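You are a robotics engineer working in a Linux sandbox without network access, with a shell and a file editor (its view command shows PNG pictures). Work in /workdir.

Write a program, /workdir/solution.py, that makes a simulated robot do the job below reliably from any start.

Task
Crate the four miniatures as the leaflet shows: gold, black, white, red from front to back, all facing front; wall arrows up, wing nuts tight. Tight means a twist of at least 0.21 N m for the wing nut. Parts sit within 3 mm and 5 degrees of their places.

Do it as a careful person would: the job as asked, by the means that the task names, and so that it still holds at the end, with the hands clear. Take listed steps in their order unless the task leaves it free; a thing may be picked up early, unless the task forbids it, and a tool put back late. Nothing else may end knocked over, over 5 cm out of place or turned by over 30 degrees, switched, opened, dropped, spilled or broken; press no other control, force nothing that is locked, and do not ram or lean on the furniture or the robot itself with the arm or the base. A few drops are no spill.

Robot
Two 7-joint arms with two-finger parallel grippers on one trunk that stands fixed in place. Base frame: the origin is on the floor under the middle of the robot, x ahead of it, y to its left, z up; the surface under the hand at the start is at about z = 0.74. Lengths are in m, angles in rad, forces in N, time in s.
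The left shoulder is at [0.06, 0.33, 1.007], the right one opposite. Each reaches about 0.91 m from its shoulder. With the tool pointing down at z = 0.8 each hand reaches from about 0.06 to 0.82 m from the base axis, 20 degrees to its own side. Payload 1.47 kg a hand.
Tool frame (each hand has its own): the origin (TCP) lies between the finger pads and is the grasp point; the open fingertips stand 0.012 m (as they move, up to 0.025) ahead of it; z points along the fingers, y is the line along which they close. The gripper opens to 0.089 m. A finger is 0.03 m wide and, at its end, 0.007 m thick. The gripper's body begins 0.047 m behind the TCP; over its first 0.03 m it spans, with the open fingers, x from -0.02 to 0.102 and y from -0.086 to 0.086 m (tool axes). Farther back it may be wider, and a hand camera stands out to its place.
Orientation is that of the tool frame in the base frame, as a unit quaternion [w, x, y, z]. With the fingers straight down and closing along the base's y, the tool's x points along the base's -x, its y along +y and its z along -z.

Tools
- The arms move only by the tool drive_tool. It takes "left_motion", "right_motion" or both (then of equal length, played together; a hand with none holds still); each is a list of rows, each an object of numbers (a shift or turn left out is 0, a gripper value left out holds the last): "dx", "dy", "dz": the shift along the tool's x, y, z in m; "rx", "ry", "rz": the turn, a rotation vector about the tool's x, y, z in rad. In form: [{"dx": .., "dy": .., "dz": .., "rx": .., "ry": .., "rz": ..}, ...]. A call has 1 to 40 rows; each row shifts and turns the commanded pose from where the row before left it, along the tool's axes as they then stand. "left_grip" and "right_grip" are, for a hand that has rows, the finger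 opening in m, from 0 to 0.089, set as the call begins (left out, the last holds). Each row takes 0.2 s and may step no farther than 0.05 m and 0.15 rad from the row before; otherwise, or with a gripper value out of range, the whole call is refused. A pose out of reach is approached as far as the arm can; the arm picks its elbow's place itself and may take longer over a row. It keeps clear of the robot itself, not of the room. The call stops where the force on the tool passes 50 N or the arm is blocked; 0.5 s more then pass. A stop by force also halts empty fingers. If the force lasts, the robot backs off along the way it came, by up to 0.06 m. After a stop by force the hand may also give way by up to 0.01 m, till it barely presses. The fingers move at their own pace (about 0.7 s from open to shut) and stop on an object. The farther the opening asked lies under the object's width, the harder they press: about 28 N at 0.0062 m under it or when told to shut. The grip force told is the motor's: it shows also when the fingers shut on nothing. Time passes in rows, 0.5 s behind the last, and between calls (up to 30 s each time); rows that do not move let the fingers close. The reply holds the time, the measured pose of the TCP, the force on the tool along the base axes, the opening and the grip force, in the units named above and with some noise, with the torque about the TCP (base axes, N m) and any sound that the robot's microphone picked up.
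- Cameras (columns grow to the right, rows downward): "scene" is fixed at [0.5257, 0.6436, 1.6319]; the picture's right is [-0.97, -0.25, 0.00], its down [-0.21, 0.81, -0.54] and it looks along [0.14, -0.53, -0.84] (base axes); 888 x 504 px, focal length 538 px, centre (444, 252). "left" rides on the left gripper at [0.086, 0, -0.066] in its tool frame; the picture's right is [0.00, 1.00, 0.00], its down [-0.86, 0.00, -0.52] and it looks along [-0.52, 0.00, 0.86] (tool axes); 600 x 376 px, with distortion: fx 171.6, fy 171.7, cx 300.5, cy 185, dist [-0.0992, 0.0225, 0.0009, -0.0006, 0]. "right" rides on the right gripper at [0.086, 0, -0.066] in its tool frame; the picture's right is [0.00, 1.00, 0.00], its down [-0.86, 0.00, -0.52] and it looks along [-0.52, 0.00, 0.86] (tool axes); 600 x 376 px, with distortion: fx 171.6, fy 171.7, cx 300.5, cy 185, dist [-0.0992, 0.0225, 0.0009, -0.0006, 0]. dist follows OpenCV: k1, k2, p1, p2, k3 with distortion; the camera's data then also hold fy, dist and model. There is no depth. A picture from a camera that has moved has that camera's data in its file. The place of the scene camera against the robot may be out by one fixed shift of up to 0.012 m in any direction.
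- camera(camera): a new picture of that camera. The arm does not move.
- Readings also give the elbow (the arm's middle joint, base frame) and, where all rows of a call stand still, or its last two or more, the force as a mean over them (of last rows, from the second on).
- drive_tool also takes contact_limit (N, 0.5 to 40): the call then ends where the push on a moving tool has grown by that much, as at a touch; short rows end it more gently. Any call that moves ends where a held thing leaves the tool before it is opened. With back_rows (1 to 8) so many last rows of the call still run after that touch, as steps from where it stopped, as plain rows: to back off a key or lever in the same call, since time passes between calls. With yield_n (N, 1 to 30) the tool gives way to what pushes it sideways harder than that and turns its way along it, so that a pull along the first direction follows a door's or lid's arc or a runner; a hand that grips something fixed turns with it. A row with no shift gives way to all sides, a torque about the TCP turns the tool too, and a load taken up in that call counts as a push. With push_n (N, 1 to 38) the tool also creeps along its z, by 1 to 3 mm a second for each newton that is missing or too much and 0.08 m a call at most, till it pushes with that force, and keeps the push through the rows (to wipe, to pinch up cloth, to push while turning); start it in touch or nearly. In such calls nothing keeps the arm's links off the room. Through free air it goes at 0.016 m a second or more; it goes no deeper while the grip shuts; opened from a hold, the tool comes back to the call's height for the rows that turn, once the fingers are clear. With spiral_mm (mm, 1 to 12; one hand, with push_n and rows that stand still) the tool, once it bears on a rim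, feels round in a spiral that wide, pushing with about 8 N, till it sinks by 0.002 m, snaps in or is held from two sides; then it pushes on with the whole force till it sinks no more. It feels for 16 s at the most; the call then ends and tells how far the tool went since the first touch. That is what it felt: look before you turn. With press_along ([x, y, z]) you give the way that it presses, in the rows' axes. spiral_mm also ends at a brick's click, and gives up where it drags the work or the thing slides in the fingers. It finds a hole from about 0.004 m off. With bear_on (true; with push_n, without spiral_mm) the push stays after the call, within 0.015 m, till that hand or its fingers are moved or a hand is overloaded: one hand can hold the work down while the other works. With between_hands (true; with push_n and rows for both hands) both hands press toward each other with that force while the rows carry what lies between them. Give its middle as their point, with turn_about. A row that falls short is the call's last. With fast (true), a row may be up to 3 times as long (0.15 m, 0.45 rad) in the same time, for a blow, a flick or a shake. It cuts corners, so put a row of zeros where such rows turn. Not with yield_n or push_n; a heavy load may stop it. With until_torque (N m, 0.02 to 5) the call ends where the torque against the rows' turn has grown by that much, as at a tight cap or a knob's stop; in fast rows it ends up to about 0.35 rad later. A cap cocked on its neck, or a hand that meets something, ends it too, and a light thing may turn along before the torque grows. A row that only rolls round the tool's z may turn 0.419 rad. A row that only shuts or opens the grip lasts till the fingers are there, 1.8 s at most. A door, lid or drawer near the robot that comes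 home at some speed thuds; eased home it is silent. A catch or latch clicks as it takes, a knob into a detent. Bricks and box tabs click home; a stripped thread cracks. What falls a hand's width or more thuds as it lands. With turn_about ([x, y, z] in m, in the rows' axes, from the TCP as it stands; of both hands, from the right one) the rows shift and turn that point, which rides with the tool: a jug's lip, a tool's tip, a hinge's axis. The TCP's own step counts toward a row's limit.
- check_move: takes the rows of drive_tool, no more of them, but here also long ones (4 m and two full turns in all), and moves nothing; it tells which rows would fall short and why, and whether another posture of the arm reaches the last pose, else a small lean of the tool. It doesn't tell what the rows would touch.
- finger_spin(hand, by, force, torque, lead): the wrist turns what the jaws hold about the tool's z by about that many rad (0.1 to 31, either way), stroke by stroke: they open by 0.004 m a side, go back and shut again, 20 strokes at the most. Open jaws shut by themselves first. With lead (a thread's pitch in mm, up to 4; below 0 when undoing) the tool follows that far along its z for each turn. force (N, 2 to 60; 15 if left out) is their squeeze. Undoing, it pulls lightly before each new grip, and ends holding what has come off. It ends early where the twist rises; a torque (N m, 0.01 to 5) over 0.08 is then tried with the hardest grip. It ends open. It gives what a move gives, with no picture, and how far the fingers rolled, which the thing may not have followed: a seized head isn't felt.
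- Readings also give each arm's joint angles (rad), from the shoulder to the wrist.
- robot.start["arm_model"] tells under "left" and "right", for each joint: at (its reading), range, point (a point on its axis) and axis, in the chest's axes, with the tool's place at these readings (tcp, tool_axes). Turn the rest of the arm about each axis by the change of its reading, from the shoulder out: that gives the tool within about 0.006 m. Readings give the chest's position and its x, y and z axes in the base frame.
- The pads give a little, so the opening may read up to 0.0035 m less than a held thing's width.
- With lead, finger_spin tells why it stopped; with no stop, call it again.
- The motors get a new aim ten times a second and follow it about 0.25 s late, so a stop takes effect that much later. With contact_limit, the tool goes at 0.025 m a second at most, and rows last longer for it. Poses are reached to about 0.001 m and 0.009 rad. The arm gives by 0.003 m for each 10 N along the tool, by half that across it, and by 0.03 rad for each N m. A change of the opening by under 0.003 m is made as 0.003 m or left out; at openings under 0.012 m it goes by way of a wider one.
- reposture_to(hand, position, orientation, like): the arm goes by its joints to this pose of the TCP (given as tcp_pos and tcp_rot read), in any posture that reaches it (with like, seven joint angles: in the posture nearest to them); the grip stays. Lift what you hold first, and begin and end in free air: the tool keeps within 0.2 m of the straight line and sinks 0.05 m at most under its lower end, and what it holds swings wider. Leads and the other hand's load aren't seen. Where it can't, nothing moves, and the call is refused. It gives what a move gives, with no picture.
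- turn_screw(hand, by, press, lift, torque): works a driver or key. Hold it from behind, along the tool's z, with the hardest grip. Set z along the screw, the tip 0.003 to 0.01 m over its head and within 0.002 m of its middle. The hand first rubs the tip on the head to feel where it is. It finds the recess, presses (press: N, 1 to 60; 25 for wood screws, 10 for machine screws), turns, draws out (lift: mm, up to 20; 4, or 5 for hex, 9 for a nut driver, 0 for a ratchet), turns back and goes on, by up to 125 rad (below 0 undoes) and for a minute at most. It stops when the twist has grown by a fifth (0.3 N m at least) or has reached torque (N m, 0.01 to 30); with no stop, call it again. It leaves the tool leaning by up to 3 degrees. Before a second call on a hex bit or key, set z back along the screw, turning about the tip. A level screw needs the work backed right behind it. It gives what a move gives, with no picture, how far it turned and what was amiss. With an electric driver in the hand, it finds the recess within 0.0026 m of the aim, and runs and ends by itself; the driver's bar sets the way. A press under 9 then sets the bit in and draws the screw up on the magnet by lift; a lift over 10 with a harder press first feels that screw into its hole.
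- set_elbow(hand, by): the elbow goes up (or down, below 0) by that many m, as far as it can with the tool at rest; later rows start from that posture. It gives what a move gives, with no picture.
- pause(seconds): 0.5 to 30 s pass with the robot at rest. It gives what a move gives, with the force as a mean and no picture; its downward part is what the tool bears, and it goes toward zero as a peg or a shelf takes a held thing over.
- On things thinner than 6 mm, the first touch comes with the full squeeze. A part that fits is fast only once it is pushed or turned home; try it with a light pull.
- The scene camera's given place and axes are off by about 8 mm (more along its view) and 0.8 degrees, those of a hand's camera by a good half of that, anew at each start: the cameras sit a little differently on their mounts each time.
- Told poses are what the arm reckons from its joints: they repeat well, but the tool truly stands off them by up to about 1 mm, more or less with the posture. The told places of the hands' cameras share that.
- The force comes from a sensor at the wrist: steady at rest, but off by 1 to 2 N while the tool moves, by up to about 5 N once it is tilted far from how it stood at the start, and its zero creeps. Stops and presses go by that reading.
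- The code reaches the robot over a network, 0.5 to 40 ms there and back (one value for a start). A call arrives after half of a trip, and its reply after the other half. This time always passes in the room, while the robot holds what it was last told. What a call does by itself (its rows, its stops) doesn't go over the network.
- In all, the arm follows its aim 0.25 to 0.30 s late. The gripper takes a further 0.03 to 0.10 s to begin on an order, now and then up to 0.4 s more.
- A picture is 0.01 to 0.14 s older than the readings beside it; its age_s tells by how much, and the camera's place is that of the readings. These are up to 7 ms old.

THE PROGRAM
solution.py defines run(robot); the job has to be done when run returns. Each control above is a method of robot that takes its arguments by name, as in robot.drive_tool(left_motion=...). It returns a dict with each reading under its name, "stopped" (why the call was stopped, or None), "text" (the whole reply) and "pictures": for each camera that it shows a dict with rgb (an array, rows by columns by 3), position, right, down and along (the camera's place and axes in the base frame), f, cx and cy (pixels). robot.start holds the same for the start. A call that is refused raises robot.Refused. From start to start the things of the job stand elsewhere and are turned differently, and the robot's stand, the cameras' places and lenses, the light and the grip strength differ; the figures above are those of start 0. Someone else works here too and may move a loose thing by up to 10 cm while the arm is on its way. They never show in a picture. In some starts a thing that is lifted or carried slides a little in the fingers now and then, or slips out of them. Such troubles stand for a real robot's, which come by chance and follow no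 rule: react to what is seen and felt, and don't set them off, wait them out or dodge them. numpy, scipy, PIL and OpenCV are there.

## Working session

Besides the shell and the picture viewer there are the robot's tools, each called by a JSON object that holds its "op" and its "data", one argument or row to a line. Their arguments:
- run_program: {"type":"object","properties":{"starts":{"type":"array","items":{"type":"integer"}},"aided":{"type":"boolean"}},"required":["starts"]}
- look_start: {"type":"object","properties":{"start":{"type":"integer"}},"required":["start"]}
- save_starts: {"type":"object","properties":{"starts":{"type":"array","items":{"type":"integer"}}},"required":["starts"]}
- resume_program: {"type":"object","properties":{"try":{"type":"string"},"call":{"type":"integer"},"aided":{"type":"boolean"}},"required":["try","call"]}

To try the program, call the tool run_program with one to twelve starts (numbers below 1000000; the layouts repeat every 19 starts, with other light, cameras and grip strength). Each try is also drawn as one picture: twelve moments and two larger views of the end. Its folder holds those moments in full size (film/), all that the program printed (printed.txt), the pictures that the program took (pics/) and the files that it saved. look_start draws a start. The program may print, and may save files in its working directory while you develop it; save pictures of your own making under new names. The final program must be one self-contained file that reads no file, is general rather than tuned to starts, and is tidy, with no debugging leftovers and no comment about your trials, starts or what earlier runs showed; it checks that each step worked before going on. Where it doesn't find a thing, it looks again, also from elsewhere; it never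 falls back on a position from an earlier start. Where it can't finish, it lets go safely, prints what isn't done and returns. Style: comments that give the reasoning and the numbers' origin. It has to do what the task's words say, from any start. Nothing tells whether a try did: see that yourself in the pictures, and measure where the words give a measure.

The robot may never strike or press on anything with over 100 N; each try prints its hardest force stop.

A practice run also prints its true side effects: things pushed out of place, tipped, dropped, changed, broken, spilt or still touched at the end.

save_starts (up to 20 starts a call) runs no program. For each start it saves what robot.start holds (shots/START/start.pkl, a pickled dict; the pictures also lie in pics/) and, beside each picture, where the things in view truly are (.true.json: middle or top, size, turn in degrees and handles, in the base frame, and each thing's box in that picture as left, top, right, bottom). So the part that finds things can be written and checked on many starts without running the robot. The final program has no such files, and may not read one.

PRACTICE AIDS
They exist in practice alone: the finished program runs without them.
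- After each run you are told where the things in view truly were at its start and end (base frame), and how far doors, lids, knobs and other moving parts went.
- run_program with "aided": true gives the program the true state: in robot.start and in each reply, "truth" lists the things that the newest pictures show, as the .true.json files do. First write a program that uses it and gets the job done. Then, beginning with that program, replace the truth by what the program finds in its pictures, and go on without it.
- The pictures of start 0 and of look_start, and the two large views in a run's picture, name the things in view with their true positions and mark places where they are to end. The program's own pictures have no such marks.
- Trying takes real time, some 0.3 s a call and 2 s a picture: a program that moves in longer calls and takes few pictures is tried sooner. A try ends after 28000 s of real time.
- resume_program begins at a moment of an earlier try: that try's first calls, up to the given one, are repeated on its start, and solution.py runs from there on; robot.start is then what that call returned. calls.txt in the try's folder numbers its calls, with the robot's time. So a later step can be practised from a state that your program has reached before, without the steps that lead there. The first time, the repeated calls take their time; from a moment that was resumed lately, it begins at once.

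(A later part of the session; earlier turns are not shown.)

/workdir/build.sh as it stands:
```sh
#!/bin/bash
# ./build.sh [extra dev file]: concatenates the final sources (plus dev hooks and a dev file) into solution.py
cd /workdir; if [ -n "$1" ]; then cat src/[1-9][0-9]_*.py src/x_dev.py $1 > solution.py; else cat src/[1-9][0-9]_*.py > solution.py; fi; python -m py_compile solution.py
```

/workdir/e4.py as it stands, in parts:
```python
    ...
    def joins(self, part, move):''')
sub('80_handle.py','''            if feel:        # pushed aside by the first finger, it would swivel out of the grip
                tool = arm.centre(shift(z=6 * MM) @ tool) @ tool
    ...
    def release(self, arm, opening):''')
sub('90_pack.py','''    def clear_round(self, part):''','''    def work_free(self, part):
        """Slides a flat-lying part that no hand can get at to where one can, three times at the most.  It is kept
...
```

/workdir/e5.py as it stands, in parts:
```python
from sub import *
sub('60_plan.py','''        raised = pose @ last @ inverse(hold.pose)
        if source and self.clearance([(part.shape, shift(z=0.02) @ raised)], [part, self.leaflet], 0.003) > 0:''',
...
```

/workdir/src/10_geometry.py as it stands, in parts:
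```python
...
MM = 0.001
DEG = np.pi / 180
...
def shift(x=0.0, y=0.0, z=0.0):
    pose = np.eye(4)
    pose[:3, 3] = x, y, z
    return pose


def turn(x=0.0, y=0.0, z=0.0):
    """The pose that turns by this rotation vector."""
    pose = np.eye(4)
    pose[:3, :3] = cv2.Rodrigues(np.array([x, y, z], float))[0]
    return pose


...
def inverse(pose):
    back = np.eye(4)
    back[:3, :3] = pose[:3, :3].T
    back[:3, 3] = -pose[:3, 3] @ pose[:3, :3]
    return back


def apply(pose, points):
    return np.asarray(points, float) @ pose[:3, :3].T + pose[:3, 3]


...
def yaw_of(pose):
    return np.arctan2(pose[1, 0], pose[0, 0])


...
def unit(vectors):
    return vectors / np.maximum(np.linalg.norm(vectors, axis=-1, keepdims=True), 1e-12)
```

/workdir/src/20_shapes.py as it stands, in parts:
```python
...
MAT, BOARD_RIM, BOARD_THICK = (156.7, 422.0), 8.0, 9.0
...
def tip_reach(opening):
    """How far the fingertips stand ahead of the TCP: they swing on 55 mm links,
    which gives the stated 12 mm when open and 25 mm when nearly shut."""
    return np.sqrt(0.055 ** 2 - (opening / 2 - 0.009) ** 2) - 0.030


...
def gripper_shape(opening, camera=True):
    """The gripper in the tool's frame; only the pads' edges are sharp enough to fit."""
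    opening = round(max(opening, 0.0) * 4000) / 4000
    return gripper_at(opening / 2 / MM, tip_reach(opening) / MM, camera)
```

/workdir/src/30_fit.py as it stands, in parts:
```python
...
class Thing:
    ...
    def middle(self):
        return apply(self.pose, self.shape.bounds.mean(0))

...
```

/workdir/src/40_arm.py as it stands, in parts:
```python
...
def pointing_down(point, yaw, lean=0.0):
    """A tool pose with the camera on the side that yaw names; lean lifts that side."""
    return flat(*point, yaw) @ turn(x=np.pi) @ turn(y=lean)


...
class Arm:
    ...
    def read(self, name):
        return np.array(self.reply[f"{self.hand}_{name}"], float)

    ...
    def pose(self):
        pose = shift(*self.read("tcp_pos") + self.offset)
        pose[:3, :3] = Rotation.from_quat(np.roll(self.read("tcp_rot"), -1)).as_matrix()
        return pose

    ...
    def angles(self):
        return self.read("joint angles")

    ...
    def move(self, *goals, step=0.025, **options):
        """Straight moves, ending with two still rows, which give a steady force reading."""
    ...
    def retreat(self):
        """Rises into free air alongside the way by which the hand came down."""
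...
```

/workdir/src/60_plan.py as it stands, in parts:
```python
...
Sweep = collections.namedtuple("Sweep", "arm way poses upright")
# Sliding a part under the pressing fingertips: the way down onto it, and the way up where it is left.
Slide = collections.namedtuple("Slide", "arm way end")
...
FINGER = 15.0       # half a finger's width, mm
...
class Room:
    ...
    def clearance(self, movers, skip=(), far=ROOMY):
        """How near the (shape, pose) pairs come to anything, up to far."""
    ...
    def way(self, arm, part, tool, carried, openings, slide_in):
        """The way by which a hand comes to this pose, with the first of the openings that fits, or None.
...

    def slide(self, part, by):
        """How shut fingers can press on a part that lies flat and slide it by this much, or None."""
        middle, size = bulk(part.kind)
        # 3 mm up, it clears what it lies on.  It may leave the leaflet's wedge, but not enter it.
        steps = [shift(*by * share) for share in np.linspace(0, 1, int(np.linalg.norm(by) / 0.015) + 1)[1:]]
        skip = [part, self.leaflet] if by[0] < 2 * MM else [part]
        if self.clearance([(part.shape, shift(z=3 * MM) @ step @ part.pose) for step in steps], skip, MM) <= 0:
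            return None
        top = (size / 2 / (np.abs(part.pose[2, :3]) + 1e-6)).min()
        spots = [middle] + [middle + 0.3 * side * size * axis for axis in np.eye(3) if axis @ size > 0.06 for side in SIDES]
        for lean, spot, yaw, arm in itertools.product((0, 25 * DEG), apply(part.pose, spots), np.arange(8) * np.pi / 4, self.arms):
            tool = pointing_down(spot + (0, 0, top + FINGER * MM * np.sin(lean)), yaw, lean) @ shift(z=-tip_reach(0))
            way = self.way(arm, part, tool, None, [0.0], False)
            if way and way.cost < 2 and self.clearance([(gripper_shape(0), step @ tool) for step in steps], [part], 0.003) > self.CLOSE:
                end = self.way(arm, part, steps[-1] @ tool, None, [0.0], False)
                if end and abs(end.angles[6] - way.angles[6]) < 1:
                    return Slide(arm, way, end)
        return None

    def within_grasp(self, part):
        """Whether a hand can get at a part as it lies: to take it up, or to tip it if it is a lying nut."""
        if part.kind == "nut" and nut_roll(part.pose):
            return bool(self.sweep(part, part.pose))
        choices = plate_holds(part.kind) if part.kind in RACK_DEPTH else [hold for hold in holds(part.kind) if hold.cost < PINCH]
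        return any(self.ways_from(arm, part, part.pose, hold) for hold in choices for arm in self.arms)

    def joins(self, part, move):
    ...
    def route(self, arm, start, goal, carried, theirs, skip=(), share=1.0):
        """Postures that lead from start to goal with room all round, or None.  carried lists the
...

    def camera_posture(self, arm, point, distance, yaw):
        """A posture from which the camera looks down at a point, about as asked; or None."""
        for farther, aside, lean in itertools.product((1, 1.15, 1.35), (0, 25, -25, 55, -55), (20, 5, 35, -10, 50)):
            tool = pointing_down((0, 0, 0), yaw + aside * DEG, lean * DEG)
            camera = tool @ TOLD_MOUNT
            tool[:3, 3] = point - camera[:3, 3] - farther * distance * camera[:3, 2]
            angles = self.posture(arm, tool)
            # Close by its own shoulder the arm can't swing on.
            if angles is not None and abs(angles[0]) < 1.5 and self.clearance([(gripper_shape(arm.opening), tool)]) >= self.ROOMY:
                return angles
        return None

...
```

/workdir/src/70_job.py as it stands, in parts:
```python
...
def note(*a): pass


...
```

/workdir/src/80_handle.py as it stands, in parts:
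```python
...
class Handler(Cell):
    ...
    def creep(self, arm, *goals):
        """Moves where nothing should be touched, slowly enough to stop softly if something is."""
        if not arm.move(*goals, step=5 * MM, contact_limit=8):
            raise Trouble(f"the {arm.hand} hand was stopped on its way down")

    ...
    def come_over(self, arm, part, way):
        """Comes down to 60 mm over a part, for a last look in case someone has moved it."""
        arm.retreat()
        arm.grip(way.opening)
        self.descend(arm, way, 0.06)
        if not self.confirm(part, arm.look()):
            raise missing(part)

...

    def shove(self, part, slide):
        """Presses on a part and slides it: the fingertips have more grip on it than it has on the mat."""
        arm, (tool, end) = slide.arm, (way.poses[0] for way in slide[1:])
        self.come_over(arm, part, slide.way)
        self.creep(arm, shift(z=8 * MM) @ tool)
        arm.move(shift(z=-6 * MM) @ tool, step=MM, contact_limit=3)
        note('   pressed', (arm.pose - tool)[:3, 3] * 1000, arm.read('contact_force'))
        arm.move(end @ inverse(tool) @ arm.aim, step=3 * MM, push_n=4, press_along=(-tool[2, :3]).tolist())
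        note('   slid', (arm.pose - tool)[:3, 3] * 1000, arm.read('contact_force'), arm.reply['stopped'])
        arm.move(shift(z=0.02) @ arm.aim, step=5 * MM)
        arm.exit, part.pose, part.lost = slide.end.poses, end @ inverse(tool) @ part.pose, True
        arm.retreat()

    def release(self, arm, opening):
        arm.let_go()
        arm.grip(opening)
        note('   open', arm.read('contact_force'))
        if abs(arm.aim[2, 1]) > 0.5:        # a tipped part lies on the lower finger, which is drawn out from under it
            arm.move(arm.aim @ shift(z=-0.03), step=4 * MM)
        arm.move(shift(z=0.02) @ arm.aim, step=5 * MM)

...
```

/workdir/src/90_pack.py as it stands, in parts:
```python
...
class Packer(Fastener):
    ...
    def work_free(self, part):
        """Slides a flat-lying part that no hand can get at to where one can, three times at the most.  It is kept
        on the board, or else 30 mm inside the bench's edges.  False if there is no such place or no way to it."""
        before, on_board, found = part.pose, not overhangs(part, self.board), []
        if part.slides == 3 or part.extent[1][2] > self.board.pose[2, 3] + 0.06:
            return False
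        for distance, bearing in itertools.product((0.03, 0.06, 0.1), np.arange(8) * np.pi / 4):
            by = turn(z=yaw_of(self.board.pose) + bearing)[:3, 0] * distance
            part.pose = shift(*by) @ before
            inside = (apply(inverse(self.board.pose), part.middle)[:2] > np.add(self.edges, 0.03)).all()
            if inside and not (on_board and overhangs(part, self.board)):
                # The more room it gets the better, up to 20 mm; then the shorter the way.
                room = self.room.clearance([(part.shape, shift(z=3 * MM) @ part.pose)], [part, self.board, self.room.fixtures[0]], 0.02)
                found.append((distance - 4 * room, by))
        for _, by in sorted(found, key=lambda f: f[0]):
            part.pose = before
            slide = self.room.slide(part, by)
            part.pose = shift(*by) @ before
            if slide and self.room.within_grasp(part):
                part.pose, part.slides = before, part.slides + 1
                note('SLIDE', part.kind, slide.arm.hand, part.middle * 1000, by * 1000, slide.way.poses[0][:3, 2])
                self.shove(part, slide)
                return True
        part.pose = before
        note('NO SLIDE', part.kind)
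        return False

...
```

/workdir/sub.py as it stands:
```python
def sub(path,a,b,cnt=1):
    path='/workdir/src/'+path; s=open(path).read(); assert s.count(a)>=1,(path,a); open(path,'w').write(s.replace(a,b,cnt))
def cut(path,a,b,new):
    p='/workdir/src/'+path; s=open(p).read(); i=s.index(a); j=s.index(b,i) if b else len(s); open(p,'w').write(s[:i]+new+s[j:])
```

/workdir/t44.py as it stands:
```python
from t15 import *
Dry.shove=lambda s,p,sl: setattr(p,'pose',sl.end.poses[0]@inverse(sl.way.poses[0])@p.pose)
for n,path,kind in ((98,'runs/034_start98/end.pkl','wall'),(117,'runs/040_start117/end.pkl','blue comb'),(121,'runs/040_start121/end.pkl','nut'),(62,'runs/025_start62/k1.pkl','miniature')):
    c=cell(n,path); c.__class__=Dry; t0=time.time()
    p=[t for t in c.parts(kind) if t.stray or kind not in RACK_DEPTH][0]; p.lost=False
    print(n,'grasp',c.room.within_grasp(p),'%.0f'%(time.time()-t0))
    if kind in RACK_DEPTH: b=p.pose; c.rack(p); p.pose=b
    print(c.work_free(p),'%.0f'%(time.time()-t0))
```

```bash
cd /workdir && cat > e6.py <<'E'
from sub import *
cut('60_plan.py','    def slide(self, part, by):','    def within_grasp','''    def slide(self, part, by):
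        """How shut fingers can push a lying part along by this much, from behind its middle, or None."""
        ahead, skin, fingers = unit(by), apply(part.pose, part.shape.skin), gripper_shape(0)
        # 3 mm up, it clears what it lies on.  It may leave the leaflet's wedge, but not enter it.
        steps = [shift(*by * share) for share in np.linspace(0, 1, int(np.linalg.norm(by) / 0.015) + 1)[1:]]
        skip = [part, self.leaflet] if by[0] < 0.01 else [part]
        if self.clearance([(part.shape, shift(z=3 * MM) @ step @ part.pose) for step in steps], skip, MM) <= 0:
            return None
        # The tips go 1.5 mm over the bench, the mat or a rack's cleats; best with the finger's flat in front.
        heights = self.leaflet.pose[2, 3] + np.array([1.5 - BOARD_THICK, 1.5, 14.5, 20.5]) * MM
        for height, lean, aside, quarter in itertools.product(heights, (0, 25 * DEG, -25 * DEG), (0, 8 * MM, -8 * MM), (1, 3, 0, 2)):
            tips = np.r_[part.middle[:2], height + FINGER * MM * abs(np.sin(lean))] + aside * np.cross((0, 0, 1), ahead)
            over = pointing_down(tips, np.arctan2(ahead[1], ahead[0]) + quarter * np.pi / 2, lean) @ shift(z=-tip_reach(0))
            # They come down 4 mm short of where they meet it, with 2.5 mm of their height at least.
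            met = (back for back in np.arange(0.1, 0, -2 * MM)
                   if fingers.clearance(apply(inverse(shift(*-back * ahead) @ over), skin - (0, 0, 2.5 * MM)), MM).min() <= 0)
            touch = self.clearance([(fingers, over)], self.things, MM) > 0 and next(met, None)
            for arm in self.arms if touch else ():
                tool, end = shift(*-(touch + 5 * MM) * ahead) @ over, shift(*-touch * ahead) @ over
                ways = [self.way(arm, part, pose, None, [0.0], False) for pose in (tool, steps[-1] @ end)]
                if (all(ways) and ways[0].cost < 2 and np.abs(ways[0].angles - ways[1].angles).max() < 1
                        and self.clearance([(fingers, step @ end) for step in steps], [part], 0.003) > self.CLOSE):
                    return Slide(arm, *ways)
        return None

''')
sub('60_plan.py','''# Sliding a part under the pressing fingertips: the way down onto it, and the way up where it is left.''','''# Pushing a part along: the way down behind it, and the way up where it is left.''')
sub('60_plan.py','''    def camera_posture(self, arm, point, distance, yaw):
        """A posture from which the camera looks down at a point, about as asked; or None."""
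''','''    def camera_posture(self, arm, point, distance, yaw):
        """A posture within the arm's reach from which the camera looks down at a point, about as asked; or None."""
        empty = [(gripper_shape(arm.opening), np.eye(4))]
''')
sub('60_plan.py','''            if angles is not None and abs(angles[0]) < 1.5 and self.clearance([(gripper_shape(arm.opening), tool)]) >= self.ROOMY:
                return angles
''','''            if (angles is not None and abs(angles[0]) < 1.5 and self.clearance([(empty[0][0], tool)]) >= self.ROOMY
                    and self.route(arm, arm.park, angles, empty, arm.other.parked_hull)):
                return angles
''')
cut('80_handle.py','    def shove(self, part, slide):','    def release(self','''    def shove(self, part, slide, by):
        """Pushes a part along.  It may turn on the way, so it has to be sought."""
        arm, tool, end = slide.arm, slide.way.poses[0], slide.end.poses[0]
        before = part.middle
        self.come_over(arm, part, slide.way)
        extra = shift(*(part.middle - before)[:2])
        self.creep(arm, shift(z=0.03) @ extra @ tool)
        if arm.move(extra @ tool, step=3 * MM, contact_limit=4):
            arm.move(extra @ end, step=4 * MM, contact_limit=6)
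        note('   slid', (arm.pose - tool)[:3, 3] * 1000, arm.read('contact_force'), arm.reply['stopped'])
        arm.move(shift(*-3 * MM * unit(by)) @ arm.aim, shift(*-3 * MM * unit(by) + (0, 0, 0.03)) @ arm.aim, step=5 * MM)
        arm.exit, part.pose, part.lost = slide.end.poses, shift(*by) @ part.pose, True
        arm.retreat()

''')
sub('90_pack.py','self.shove(part, slide)','self.shove(part, slide, by)')
sub('90_pack.py','''        for distance, bearing in itertools.product((0.03, 0.06, 0.1), np.arange(8) * np.pi / 4):
            by = turn(z=yaw_of(self.board.pose) + bearing)[:3, 0] * distance
''','''        # A long part keeps its course only if it is pushed square on.
        bearings = np.arange(8) * np.pi / 4 if part.kind == "nut" else yaw_of(before) + np.arange(4) * np.pi / 2
        for distance, bearing in itertools.product((0.03, 0.06, 0.1), bearings):
            by = turn(z=bearing)[:3, 0] * distance
''')
sub('90_pack.py','"""Slides a flat-lying part','"""Pushes a lying part')
E
python e6.py; ./build.sh; sed -i 's/^Dry.shove=.*/Dry.shove=lambda s,p,sl,by: setattr(p,"pose",shift(*by)@p.pose)/' t44.py; python t44.py
```

```text
98 grasp True 2
RACK wall None (1, 3) left cost 7.5 stages 9 tool z [ 0.16 -0.76 -0.63] to [307.55 391.48 821.19]
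NO SLIDE wall
False 6
117 grasp False 0
SLIDE blue comb right [ 447.76 -119.28  760.67] [-30.    -0.07  -0.  ] [-0.    0.42 -0.91]
True 7
121 grasp False 0
SLIDE nut right [ 583.1  -403.02  745.64] [-21.21 -21.21   0.  ] [-0. -0. -1.]
True 0
62 grasp True 4
RACK miniature red (2,) left cost 10.6 stages 9 tool z [ 0.68  0.2  -0.7 ] to [307.04 269.11 838.79]
SLIDE miniature left [540.96 254.14 768.62] [-58.6  12.9   0. ] [ 0. -0. -1.]
True 19
```

```bash
cd /workdir && cat build.sh && wc -l src/*.py | tail -40 && cat src/x27.py && cat src/x26.py | head -60 && cat src/x15.py
```

```text
#!/bin/bash
# ./build.sh [extra dev file]: concatenates the final sources (plus dev hooks and a dev file) into solution.py
cd /workdir; if [ -n "$1" ]; then cat src/[1-9][0-9]_*.py src/x_dev.py $1 > solution.py; else cat src/[1-9][0-9]_*.py > solution.py; fi; python -m py_compile solution.py
   233 src/30_fit.py
   253 src/40_arm.py
   361 src/50_find.py
   160 src/55_locate.py
   351 src/60_plan.py
    28 src/65_leaflet.py
   360 src/70_job.py
   440 src/80_handle.py
   314 src/90_pack.py
    11 src/x1.py
    11 src/x10.py
    34 src/x11.py
    30 src/x12.py
    21 src/x12b.py
    11 src/x13.py
    10 src/x14.py
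     4 src/x15.py
    43 src/x16.py
    13 src/x17.py
    16 src/x18.py
    17 src/x19.py
    12 src/x2.py
    20 src/x20.py
    33 src/x21.py
    21 src/x22.py
    37 src/x23.py
    32 src/x24.py
    15 src/x25.py
     8 src/x26.py
    21 src/x27.py
    17 src/x3.py
    19 src/x4.py
    20 src/x5.py
    19 src/x6.py
    20 src/x7.py
    31 src/x8.py
     5 src/x9.py
    79 src/x_base.py
    34 src/x_dev.py
  3484 total

import glob
def load_survey(c,robot):
    for p in sorted(glob.glob('/workdir/runs/04[0-9]_start*/survey.pkl'))[::-1]:
        v=pickle.load(open(p.replace('survey.pkl','views/000.pkl'),'rb'))
        if np.abs(v['rgb'].astype(float)-robot.start['pictures']['left']['rgb']).mean()<3 and np.allclose(v['focal'][0],robot.start['pictures']['left']['f']):
            restore(c,p); note('FROM',p); return
    raise RuntimeError('no survey')
def run(robot):
    c=Packer(robot); note('CELL',c); load_survey(c,robot)
    def job(p):
        if p.kind=='nut': c.look_closer(p)
        if p.kind=='nut' and not nut_roll(p.pose): return
        b=p.pose
        if c.work_free(p):
            aim=p.middle; c.recover()
            if p.kind=='nut': c.look_closer(p)
            note('RESULT',p.kind,'off',(p.middle-aim)*1000,'turned %.0f'%(gap(b,p.pose)[1]/DEG),'grasp',c.room.within_grasp(p))
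    for p in c.parts('nut')+c.parts('blue comb')[:1]+c.parts('black comb')[:1]+c.parts('batten')[:1]:
        try: c.persist(job,p)
        except Exception: note(traceback.format_exc())

import glob
def load_survey(c,robot):
    for p in sorted(glob.glob('/workdir/runs/04[0-9]_start*/survey.pkl'))[::-1]:
        v=pickle.load(open(p.replace('survey.pkl','views/000.pkl'),'rb'))
        if np.abs(v['rgb'].astype(float)-robot.start['pictures']['left']['rgb']).mean()<3 and np.allclose(v['focal'][0],robot.start['pictures']['left']['f']):
            restore(c,p); note('FROM',p); return
    raise RuntimeError('no survey')
_run=run
def run(robot):
    try: _run(robot)
    except Exception: note(traceback.format_exc()); save(_CELL[0],'end')
```

```bash
cd /workdir && cat src/90_pack.py
```

```text
# ------------------------------------------------------------------ the job

class Packer(Fastener):
    def pending(self):
        return [step for step in LEAFLET if not any(t.step is step and t.seat is not None for t in self.things)]

    def variants(self, step):
        """The poses that count as a step's seat."""
        return [step.seat @ turn(z=yaw * DEG) for yaw in range(0, 360, {"miniature": 360, "nut": 90}.get(step.kind, 180))]

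    def open_above(self, part, goal, things):
        """Whether a part can come straight down to a pose past these things."""
        skin = apply(goal, part.shape.skin)
        column = np.vstack([skin + (0, 0, z) for z in np.arange(0, 0.15, 0.006)])
        return all(t.distance(column) > 1.5 * MM for t in things if t is not part)

    def plan(self, part, pose, step):
        """The move that takes a part from a pose to a step's seat, or None."""
        goals = [shift(z=LET_GO[step.kind] * MM) @ self.crate.pose @ seat for seat in self.variants(step)]
        if pose[2, 2] > 0.7 and self.open_above(part, goals[0], [t for t in self.things if t.stray]):
            return self.room.best_move(part, pose, goals)
        return None

    def misplaced(self, part, seat):
        """How far a part's middle is from that of a seat (crate's frame), and the angle between them."""
        middle = shift(*part.shape.bounds.mean(0))
        return gap(self.crate.pose @ seat @ middle, part.pose @ middle)

    def surroundings(self, pull, margin):
        """The zone within so many mm of the crate, as it stands and as it is drawn nearer."""
        reach = 88 + margin
        return Thing("zone", self.crate.pose, Shape([box((-reach - pull / MM, reach), (-reach, reach), (-20, 60), drawn=False)]))

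    def set_aside(self, parts, zones, useful=lambda part, spot: True):
        """Stands one of the parts upright on a free spot that is useful for it.  If none can be stood up
        from where it lies, one is first laid down elsewhere.  False if neither can be done."""
        for upright, part in [(True, p) for p in parts] + [(False, p) for p in parts if p.pose[2, 2] < 0.7 or p.kind == "nut"]:
            roll = nut_roll(part.pose) if part.kind == "nut" else 90 * round(np.arctan2(*part.pose[2, 1:3]) / (np.pi / 2))
            rest, yaws = resting(part.kind, roll)[0], range(0, 360, 60 if part.kind == "nut" else 180)
            if upright and roll:
                if part.kind not in TIPPED:
                    continue
                rest = shift(z=MM) @ resting(part.kind, roll - np.sign(roll) * TIPPED[part.kind])[0]
            spots = (spot for spot in itertools.islice(self.free_spots(part, 0.04 if part.kind == "nut" else 0.02, zones), 40) if useful(part, spot))
            goals = [spot @ turn(z=yaw * DEG) @ rest for spot in itertools.islice(spots, 8) for yaw in yaws]
            goals = [goal for goal in goals if part.kind != "nut" or not roll or self.room.sweep(part, goal)]
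            move = self.room.best_move(part, part.pose, goals, None if upright else holds(part.kind))
            if move:
                note('ASIDE', part.kind, upright, roll, move.arm.hand, 'cost %.1f' % move.hold.cost, 'from', part.middle * 1000, 'to', move.goal[:3, 3] * 1000)
                self.pick(part, move)
                self.set_down(move.arm, move.goal, move.target)
                return True
        note('NO ASIDE', parts[0].kind, [p.middle * 1000 for p in parts])
        return False

    def rack(self, plate):
        """Stands a plate in a free rack: right way up if the arm can turn it that far, or else on its side or its
        head, from where the next move turns it on.  False if it can't be brought nearer to upright."""
        in_rack = abs(plate.pose[2, 1]) < 0.1 and plate.extent[0][2] < self.board.pose[2, 3] + 4 * MM
        wrong = round(np.arccos(plate.pose[2, 2].clip(-1, 1)) / (np.pi / 2)) if in_rack else 3
        for quarters in ((0,), (1, 3), (2,))[:max(wrong, 1)]:
            goals = [rack @ turn(z=yaw) @ standing(plate.kind, count)
                     for rack in rack_places(plate.kind, self.board) for yaw in (0, np.pi) for count in quarters]
            goals = [goal for goal in goals if self.open_above(plate, goal, self.others(self.board))]
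            goals.sort(key=lambda goal: gap(goal, plate.pose)[1])
            move = goals and self.room.best_move(plate, plate.pose, goals, plate_holds(plate.kind))
            if move:
                note('RACK', plate.kind, plate.colour, quarters, move.arm.hand, 'cost %.1f' % move.hold.cost, 'stages', len(move.hold.stages), 'tool z', move.source.poses[0][:3, 2], 'to', move.goal[:3, 3] * 1000)
                self.pick(plate, move)
                self.set_down(move.arm, move.goal, move.target)
                return True
        note('NO RACK', plate.kind, plate.colour)
        return False

    def rescue(self, part):
        """Takes a part to where it stands by itself.  False if no arm can get at it."""
        if part.kind in RACK_DEPTH:
            return self.rack(part)
        return self.set_aside([part], [self.surroundings(0, 52)])

    def work_free(self, part):
        """Pushes a lying part that no hand can get at to where one can, three times at the most.  It is kept
        on the board, or else 30 mm inside the bench's edges.  False if there is no such place or no way to it."""
        before, on_board, found = part.pose, not overhangs(part, self.board), []
        if part.slides == 3 or part.extent[1][2] > self.board.pose[2, 3] + 0.06:
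            return False
        # A long part keeps its course only if it is pushed square on.
        bearings = np.arange(8) * np.pi / 4 if part.kind == "nut" else yaw_of(before) + np.arange(4) * np.pi / 2
        for distance, bearing in itertools.product((0.03, 0.06, 0.1), bearings):
            by = turn(z=bearing)[:3, 0] * distance
            part.pose = shift(*by) @ before
            inside = (apply(inverse(self.board.pose), part.middle)[:2] > np.add(self.edges, 0.03)).all()
            if inside and not (on_board and overhangs(part, self.board)):
                # The more room it gets the better, up to 20 mm; then the shorter the way.
                room = self.room.clearance([(part.shape, shift(z=3 * MM) @ part.pose)], [part, self.board, self.room.fixtures[0]], 0.02)
                found.append((distance - 4 * room, by))
        for _, by in sorted(found, key=lambda f: f[0]):
            part.pose = before
            slide = self.room.slide(part, by)
            part.pose = shift(*by) @ before
            if slide and self.room.within_grasp(part):
                part.pose, part.slides = before, part.slides + 1
                note('SLIDE', part.kind, slide.arm.hand, part.middle * 1000, by * 1000, slide.way.poses[0][:3, 2])
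                self.shove(part, slide, by)
                return True
        part.pose = before
        note('NO SLIDE', part.kind)
        return False

    def clear_round(self, part):
        """Takes away a neighbour of a part that no hand can get at: a loose one, or a packed one of the same kind.
        Each is moved only once for its sake.  False if there is none to move."""
        skin = apply(part.pose, part.shape.skin)
        zones = [self.surroundings(0, 52), Thing("zone", shift(*part.middle), Shape([box(*[(-130, 130)] * 3, drawn=False)]))]
        for other in sorted(self.others(part), key=lambda other: other.distance(skin)):
            loose = other.kind in LOOSE_PARTS and other.seat is None
            if (loose or other.seat is not None and other.kind == part.kind != "nut") and part not in other.made_way:
                if other.distance(skin) < (0.1 if loose else 0.04):
                    other.made_way.append(part)
                    if self.rack(other) if other.kind in RACK_DEPTH else self.set_aside([other], zones):
                        return True
        return False

    def pull_needed(self):
        """How much nearer the crate has to come for an upright hand to reach all studs."""
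        def reached(pull):
            # 60 mm over the stud and 15 mm farther out leave room for the approach.
            studs = apply(shift(0.015 - pull) @ self.crate.pose, [(STUD * x * MM, STUD * y * MM, 0.24) for x, y in CORNERS])
            return all(any(arm.linkage.may_reach(pointing_down(stud, 0)) for arm in self.arms) for stud in studs)

        return next(filter(reached, np.arange(0, 0.12, 0.01)), 0.12)

    def stays_in_reach(self, part, pose):
        """Whether a blue comb or a batten can be taken from this pose to its seats when its turn comes:
        with the miniatures in the crate, or with the crate drawn near and walled in."""
        if part.kind == "nut":
            return True
        now, walled = self.crate.pose, part.kind == "batten"
        filling = box((-89, 89), (-89, 89), (0, POST_TOP - 3)) if walled else box((-55, 55), (-66, 66), (0, FLOOR + COMB_BACK + FRAME_HEIGHT))
        self.arrange([self.crate], [shift(-self.pull_needed() * walled) @ now])
        self.things.append(Thing("fixture", self.crate.pose, Shape([filling])))
        reached = all(self.plan(part, pose, step) for step in LEAFLET if step.kind == part.kind)
        self.things.pop()
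        self.arrange([self.crate], [now])
        return reached

    def make_room(self):
        """Clears away what is in the crate's path, and what its contents would put out of the gripper's reach."""
        pull = self.pull_needed()
        note('PULL', pull)
        for part in self.parts("blue comb") + self.parts("batten") + self.parts("nut"):
            self.recover()
            # The gripper's body is 52 mm wide to each side, and a nut may have to be taken from any side.
            zone = self.surroundings(pull, 60 if part.kind == "nut" else 10)
            in_path = part.kind != "blue comb" and zone.distance(apply(part.pose, part.shape.skin)) < 0
            if in_path or not self.stays_in_reach(part, part.pose):
                if part.kind == "nut":
                    self.stand_up(part)
                self.set_aside([part], [zone], self.stays_in_reach)

    def draw_near(self):
        if self.pull_needed():
            self.drag(self.parts("wall", True)[0], shift(-self.pull_needed()) @ self.crate.pose)

    def push_home(self, home):
        """Slides the shut crate back to where it stood, by the lid's handle."""
        self.follow_crate(self.look_at(self.nearer_arm(self.crate.middle), self.crate.middle, 0.26, 0))
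        for _ in range(2):
            distance, angle = gap(self.crate.pose, home)
            note('HOME', as_six(inverse(home) @ self.crate.pose) * 1000)
            if distance > 2.5 * MM or angle > 1.5 * DEG:
                self.drag(self.parts("lid", True)[0], home)
        note('HOME', as_six(inverse(home) @ self.crate.pose) * 1000)

    def sits_well(self, part, seat):
        """The task allows 3 mm and 5 degrees; a measurement is good to about 0.7 mm and 1 degree."""
        distance, angle = self.misplaced(part, seat)
        note('   PLACED', part.kind, 'off %.1f mm %.1f deg' % (distance * 1000, angle / DEG), part.middle * 1000)
        return distance < 2.5 * MM and angle < 4 * DEG

    def install(self, part, move, step):
        """Puts a part in a step's seat."""
        note('MOVE', step.kind, step.colour, move.arm.hand, 'cost %.1f' % move.hold.cost, 'lean %d' % np.degrees(np.arccos(-move.hold.pose[2, 2])), 'open %.3f %.3f' % (move.source.opening, move.target.opening), len(move.source.poses), len(move.target.poses), 'from', part.middle * 1000)
        raised, entry = shift(z=LET_GO[part.kind] * MM), (ENTRY[part.kind] - LET_GO[part.kind]) * MM
        seat, part.step = inverse(raised @ self.crate.pose) @ move.goal, step
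        self.pick(part, move)
        if not self.insert(move.arm, move.target, lambda: raised @ self.crate.pose @ self.allowance(part.kind, seat),
                           entry, min(3 * MM, 0.6 * entry)):
            raise Trouble(f"the {part.kind} doesn't go in")
        if part.kind == "nut":
            self.start_thread(move.arm, part, seat)
        elif not (self.leave(part, move) and self.sits_well(part, seat)):
            # One pair of pictures can mislead; three more from other sides decide.
            seen = self.measure(part, [view for yaw in (60, 0, -60) for view in self.look_at(move.arm, part.middle, 0.22, yaw)])
            if not (seen and self.sits_well(part, seat)):
                part.seat = None
                raise missing(part)
        if part.kind in ("lid", "batten"):      # they lie flat on their seats, and the fingers come within 2 mm of them
            part.seat = flat(*part.seat[:2, 3], seat[2, 3], yaw_of(part.seat))
            self.arrange()

    def advance(self, steps):
        """Makes one move toward doing these steps, which are of one kind and may be done in any order."""
        strays = [t for t in self.things if t.stray]
        for part, step in itertools.product(strays, steps):
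            # One that slipped just over its seat may have dropped home.
            if (part.kind, part.colour) == step[:2] and part.kind != "nut" and any(self.sits_well(part, seat) for seat in self.variants(step)):
                part.seat, part.step, part.stray = inverse(self.crate.pose) @ part.pose, step, False
                return
        if any(remedy(part) for remedy in (self.rescue, self.work_free, self.clear_round) for part in strays):
            return
        for step in steps:
            parts = [part for part in self.parts(step.kind) if part.colour == step.colour and not part.stray]
            for part in parts:
                if part.kind == "nut" and self.stand_up(part):
                    return
                move = self.plan(part, part.pose, step)
                if move:
                    return self.install(part, move, step)
            if parts and step.kind in LOOSE_PARTS and self.set_aside(
                    parts, [self.surroundings(0, 52)], lambda part, spot: self.plan(part, spot, step)):
                return
        kind = steps[0].kind
        if not any(remedy(part) for remedy in (self.work_free, self.clear_round) for part in self.parts(kind)):
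            # Perhaps they don't lie as they were seen to, or one has not been seen at all.
            for part in self.parts(kind):
                part.lost = True
            if len(self.parts(kind)) < len(steps):
                self.find_loose([], {kind: LOOSE_PARTS[kind]})
            raise Trouble(f"no {kind} can be brought to its place")

    def recover(self):
        """Puts down what is still held, and finds what has gone astray."""
        for arm in self.arms:
            if arm.held:
                self.set_down(arm, *arm.held.refuge)
        for part in self.things:
            if part.lost:
                self.seek(part)

    def persist(self, action, *arguments):
        """Tries something up to six times."""
        for left in range(5, -1, -1):
            try:
                self.recover()
                return action(*arguments)
            except Trouble as trouble:
                note('TROUBLE', trouble, self.left.reply['stopped'], [a.opening for a in self.arms])
                if not left:
                    raise

    def reach_step(self, number):
        """Works on until so many of the leaflet's steps are done.  A fallen plate takes up to six moves."""
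        for _ in range(16):
            steps = self.pending()
            if len(LEAFLET) - len(steps) >= number:
                return
            self.persist(self.advance, [step for step in steps if step.kind == steps[0].kind])
        raise Trouble(f"the {steps[0].kind} keeps going astray")

    def pack(self):
        views = self.survey()
        self.refine(views, self.touch_mat())
        note('SAVE', 'survey')
        self.fill(self.crate.pose)

    def fill(self, home):
        for number, step in enumerate(LEAFLET):
            if number in (2, 8):        # before the first miniature, and before the first wall
                self.persist(self.make_room)
            if number == 9:
                self.persist(self.draw_near)
            self.reach_step(number + 1)
            for nut in self.parts("nut", True):
                if not nut.tight:
                    self.persist(self.screw_down, nut)
            note('SAVE', 'step%d' % number)
        self.persist(self.push_home, home)

    def empty_hands(self):
        """Puts down what is still held: where it came from, or else straight under the hand."""
        for arm in self.arms:
            try:
                if arm.held:
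                    self.set_down(arm, *arm.held.refuge)
            finally:
                if arm.held:
                    arm.move(shift(z=self.board.pose[2, 3] - arm.aim[2, 3]) @ arm.aim, step=4 * MM, contact_limit=4)
                    self.release(arm, arm.opening + 0.014)

    def undone(self):
        counts = collections.Counter(step.kind for step in self.pending())
        counts["nut to be tightened"] = sum(not nut.tight for nut in self.parts("nut", True))
        return ", ".join(f"{count} x {kind}" for kind, count in counts.items() if count) or "sliding the crate back"


def run(robot):
    packer = Packer(robot)
    note('CELL', packer)
    # Whatever goes wrong, the hands are emptied and taken clear.
    try:
        packer.pack()
        print("The crate is packed and shut.")
    except Exception as trouble:
        note(traceback.format_exc())
        print(f"Stopped: {trouble}.  Not done: {packer.undone()}.")
    for action in [packer.empty_hands] + [functools.partial(packer.go, arm, arm.park) for arm in packer.arms]:
        try:
            action()
        except Exception as trouble:
            print(f"While withdrawing: {trouble}.")
    note('SAVE', 'end')
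```

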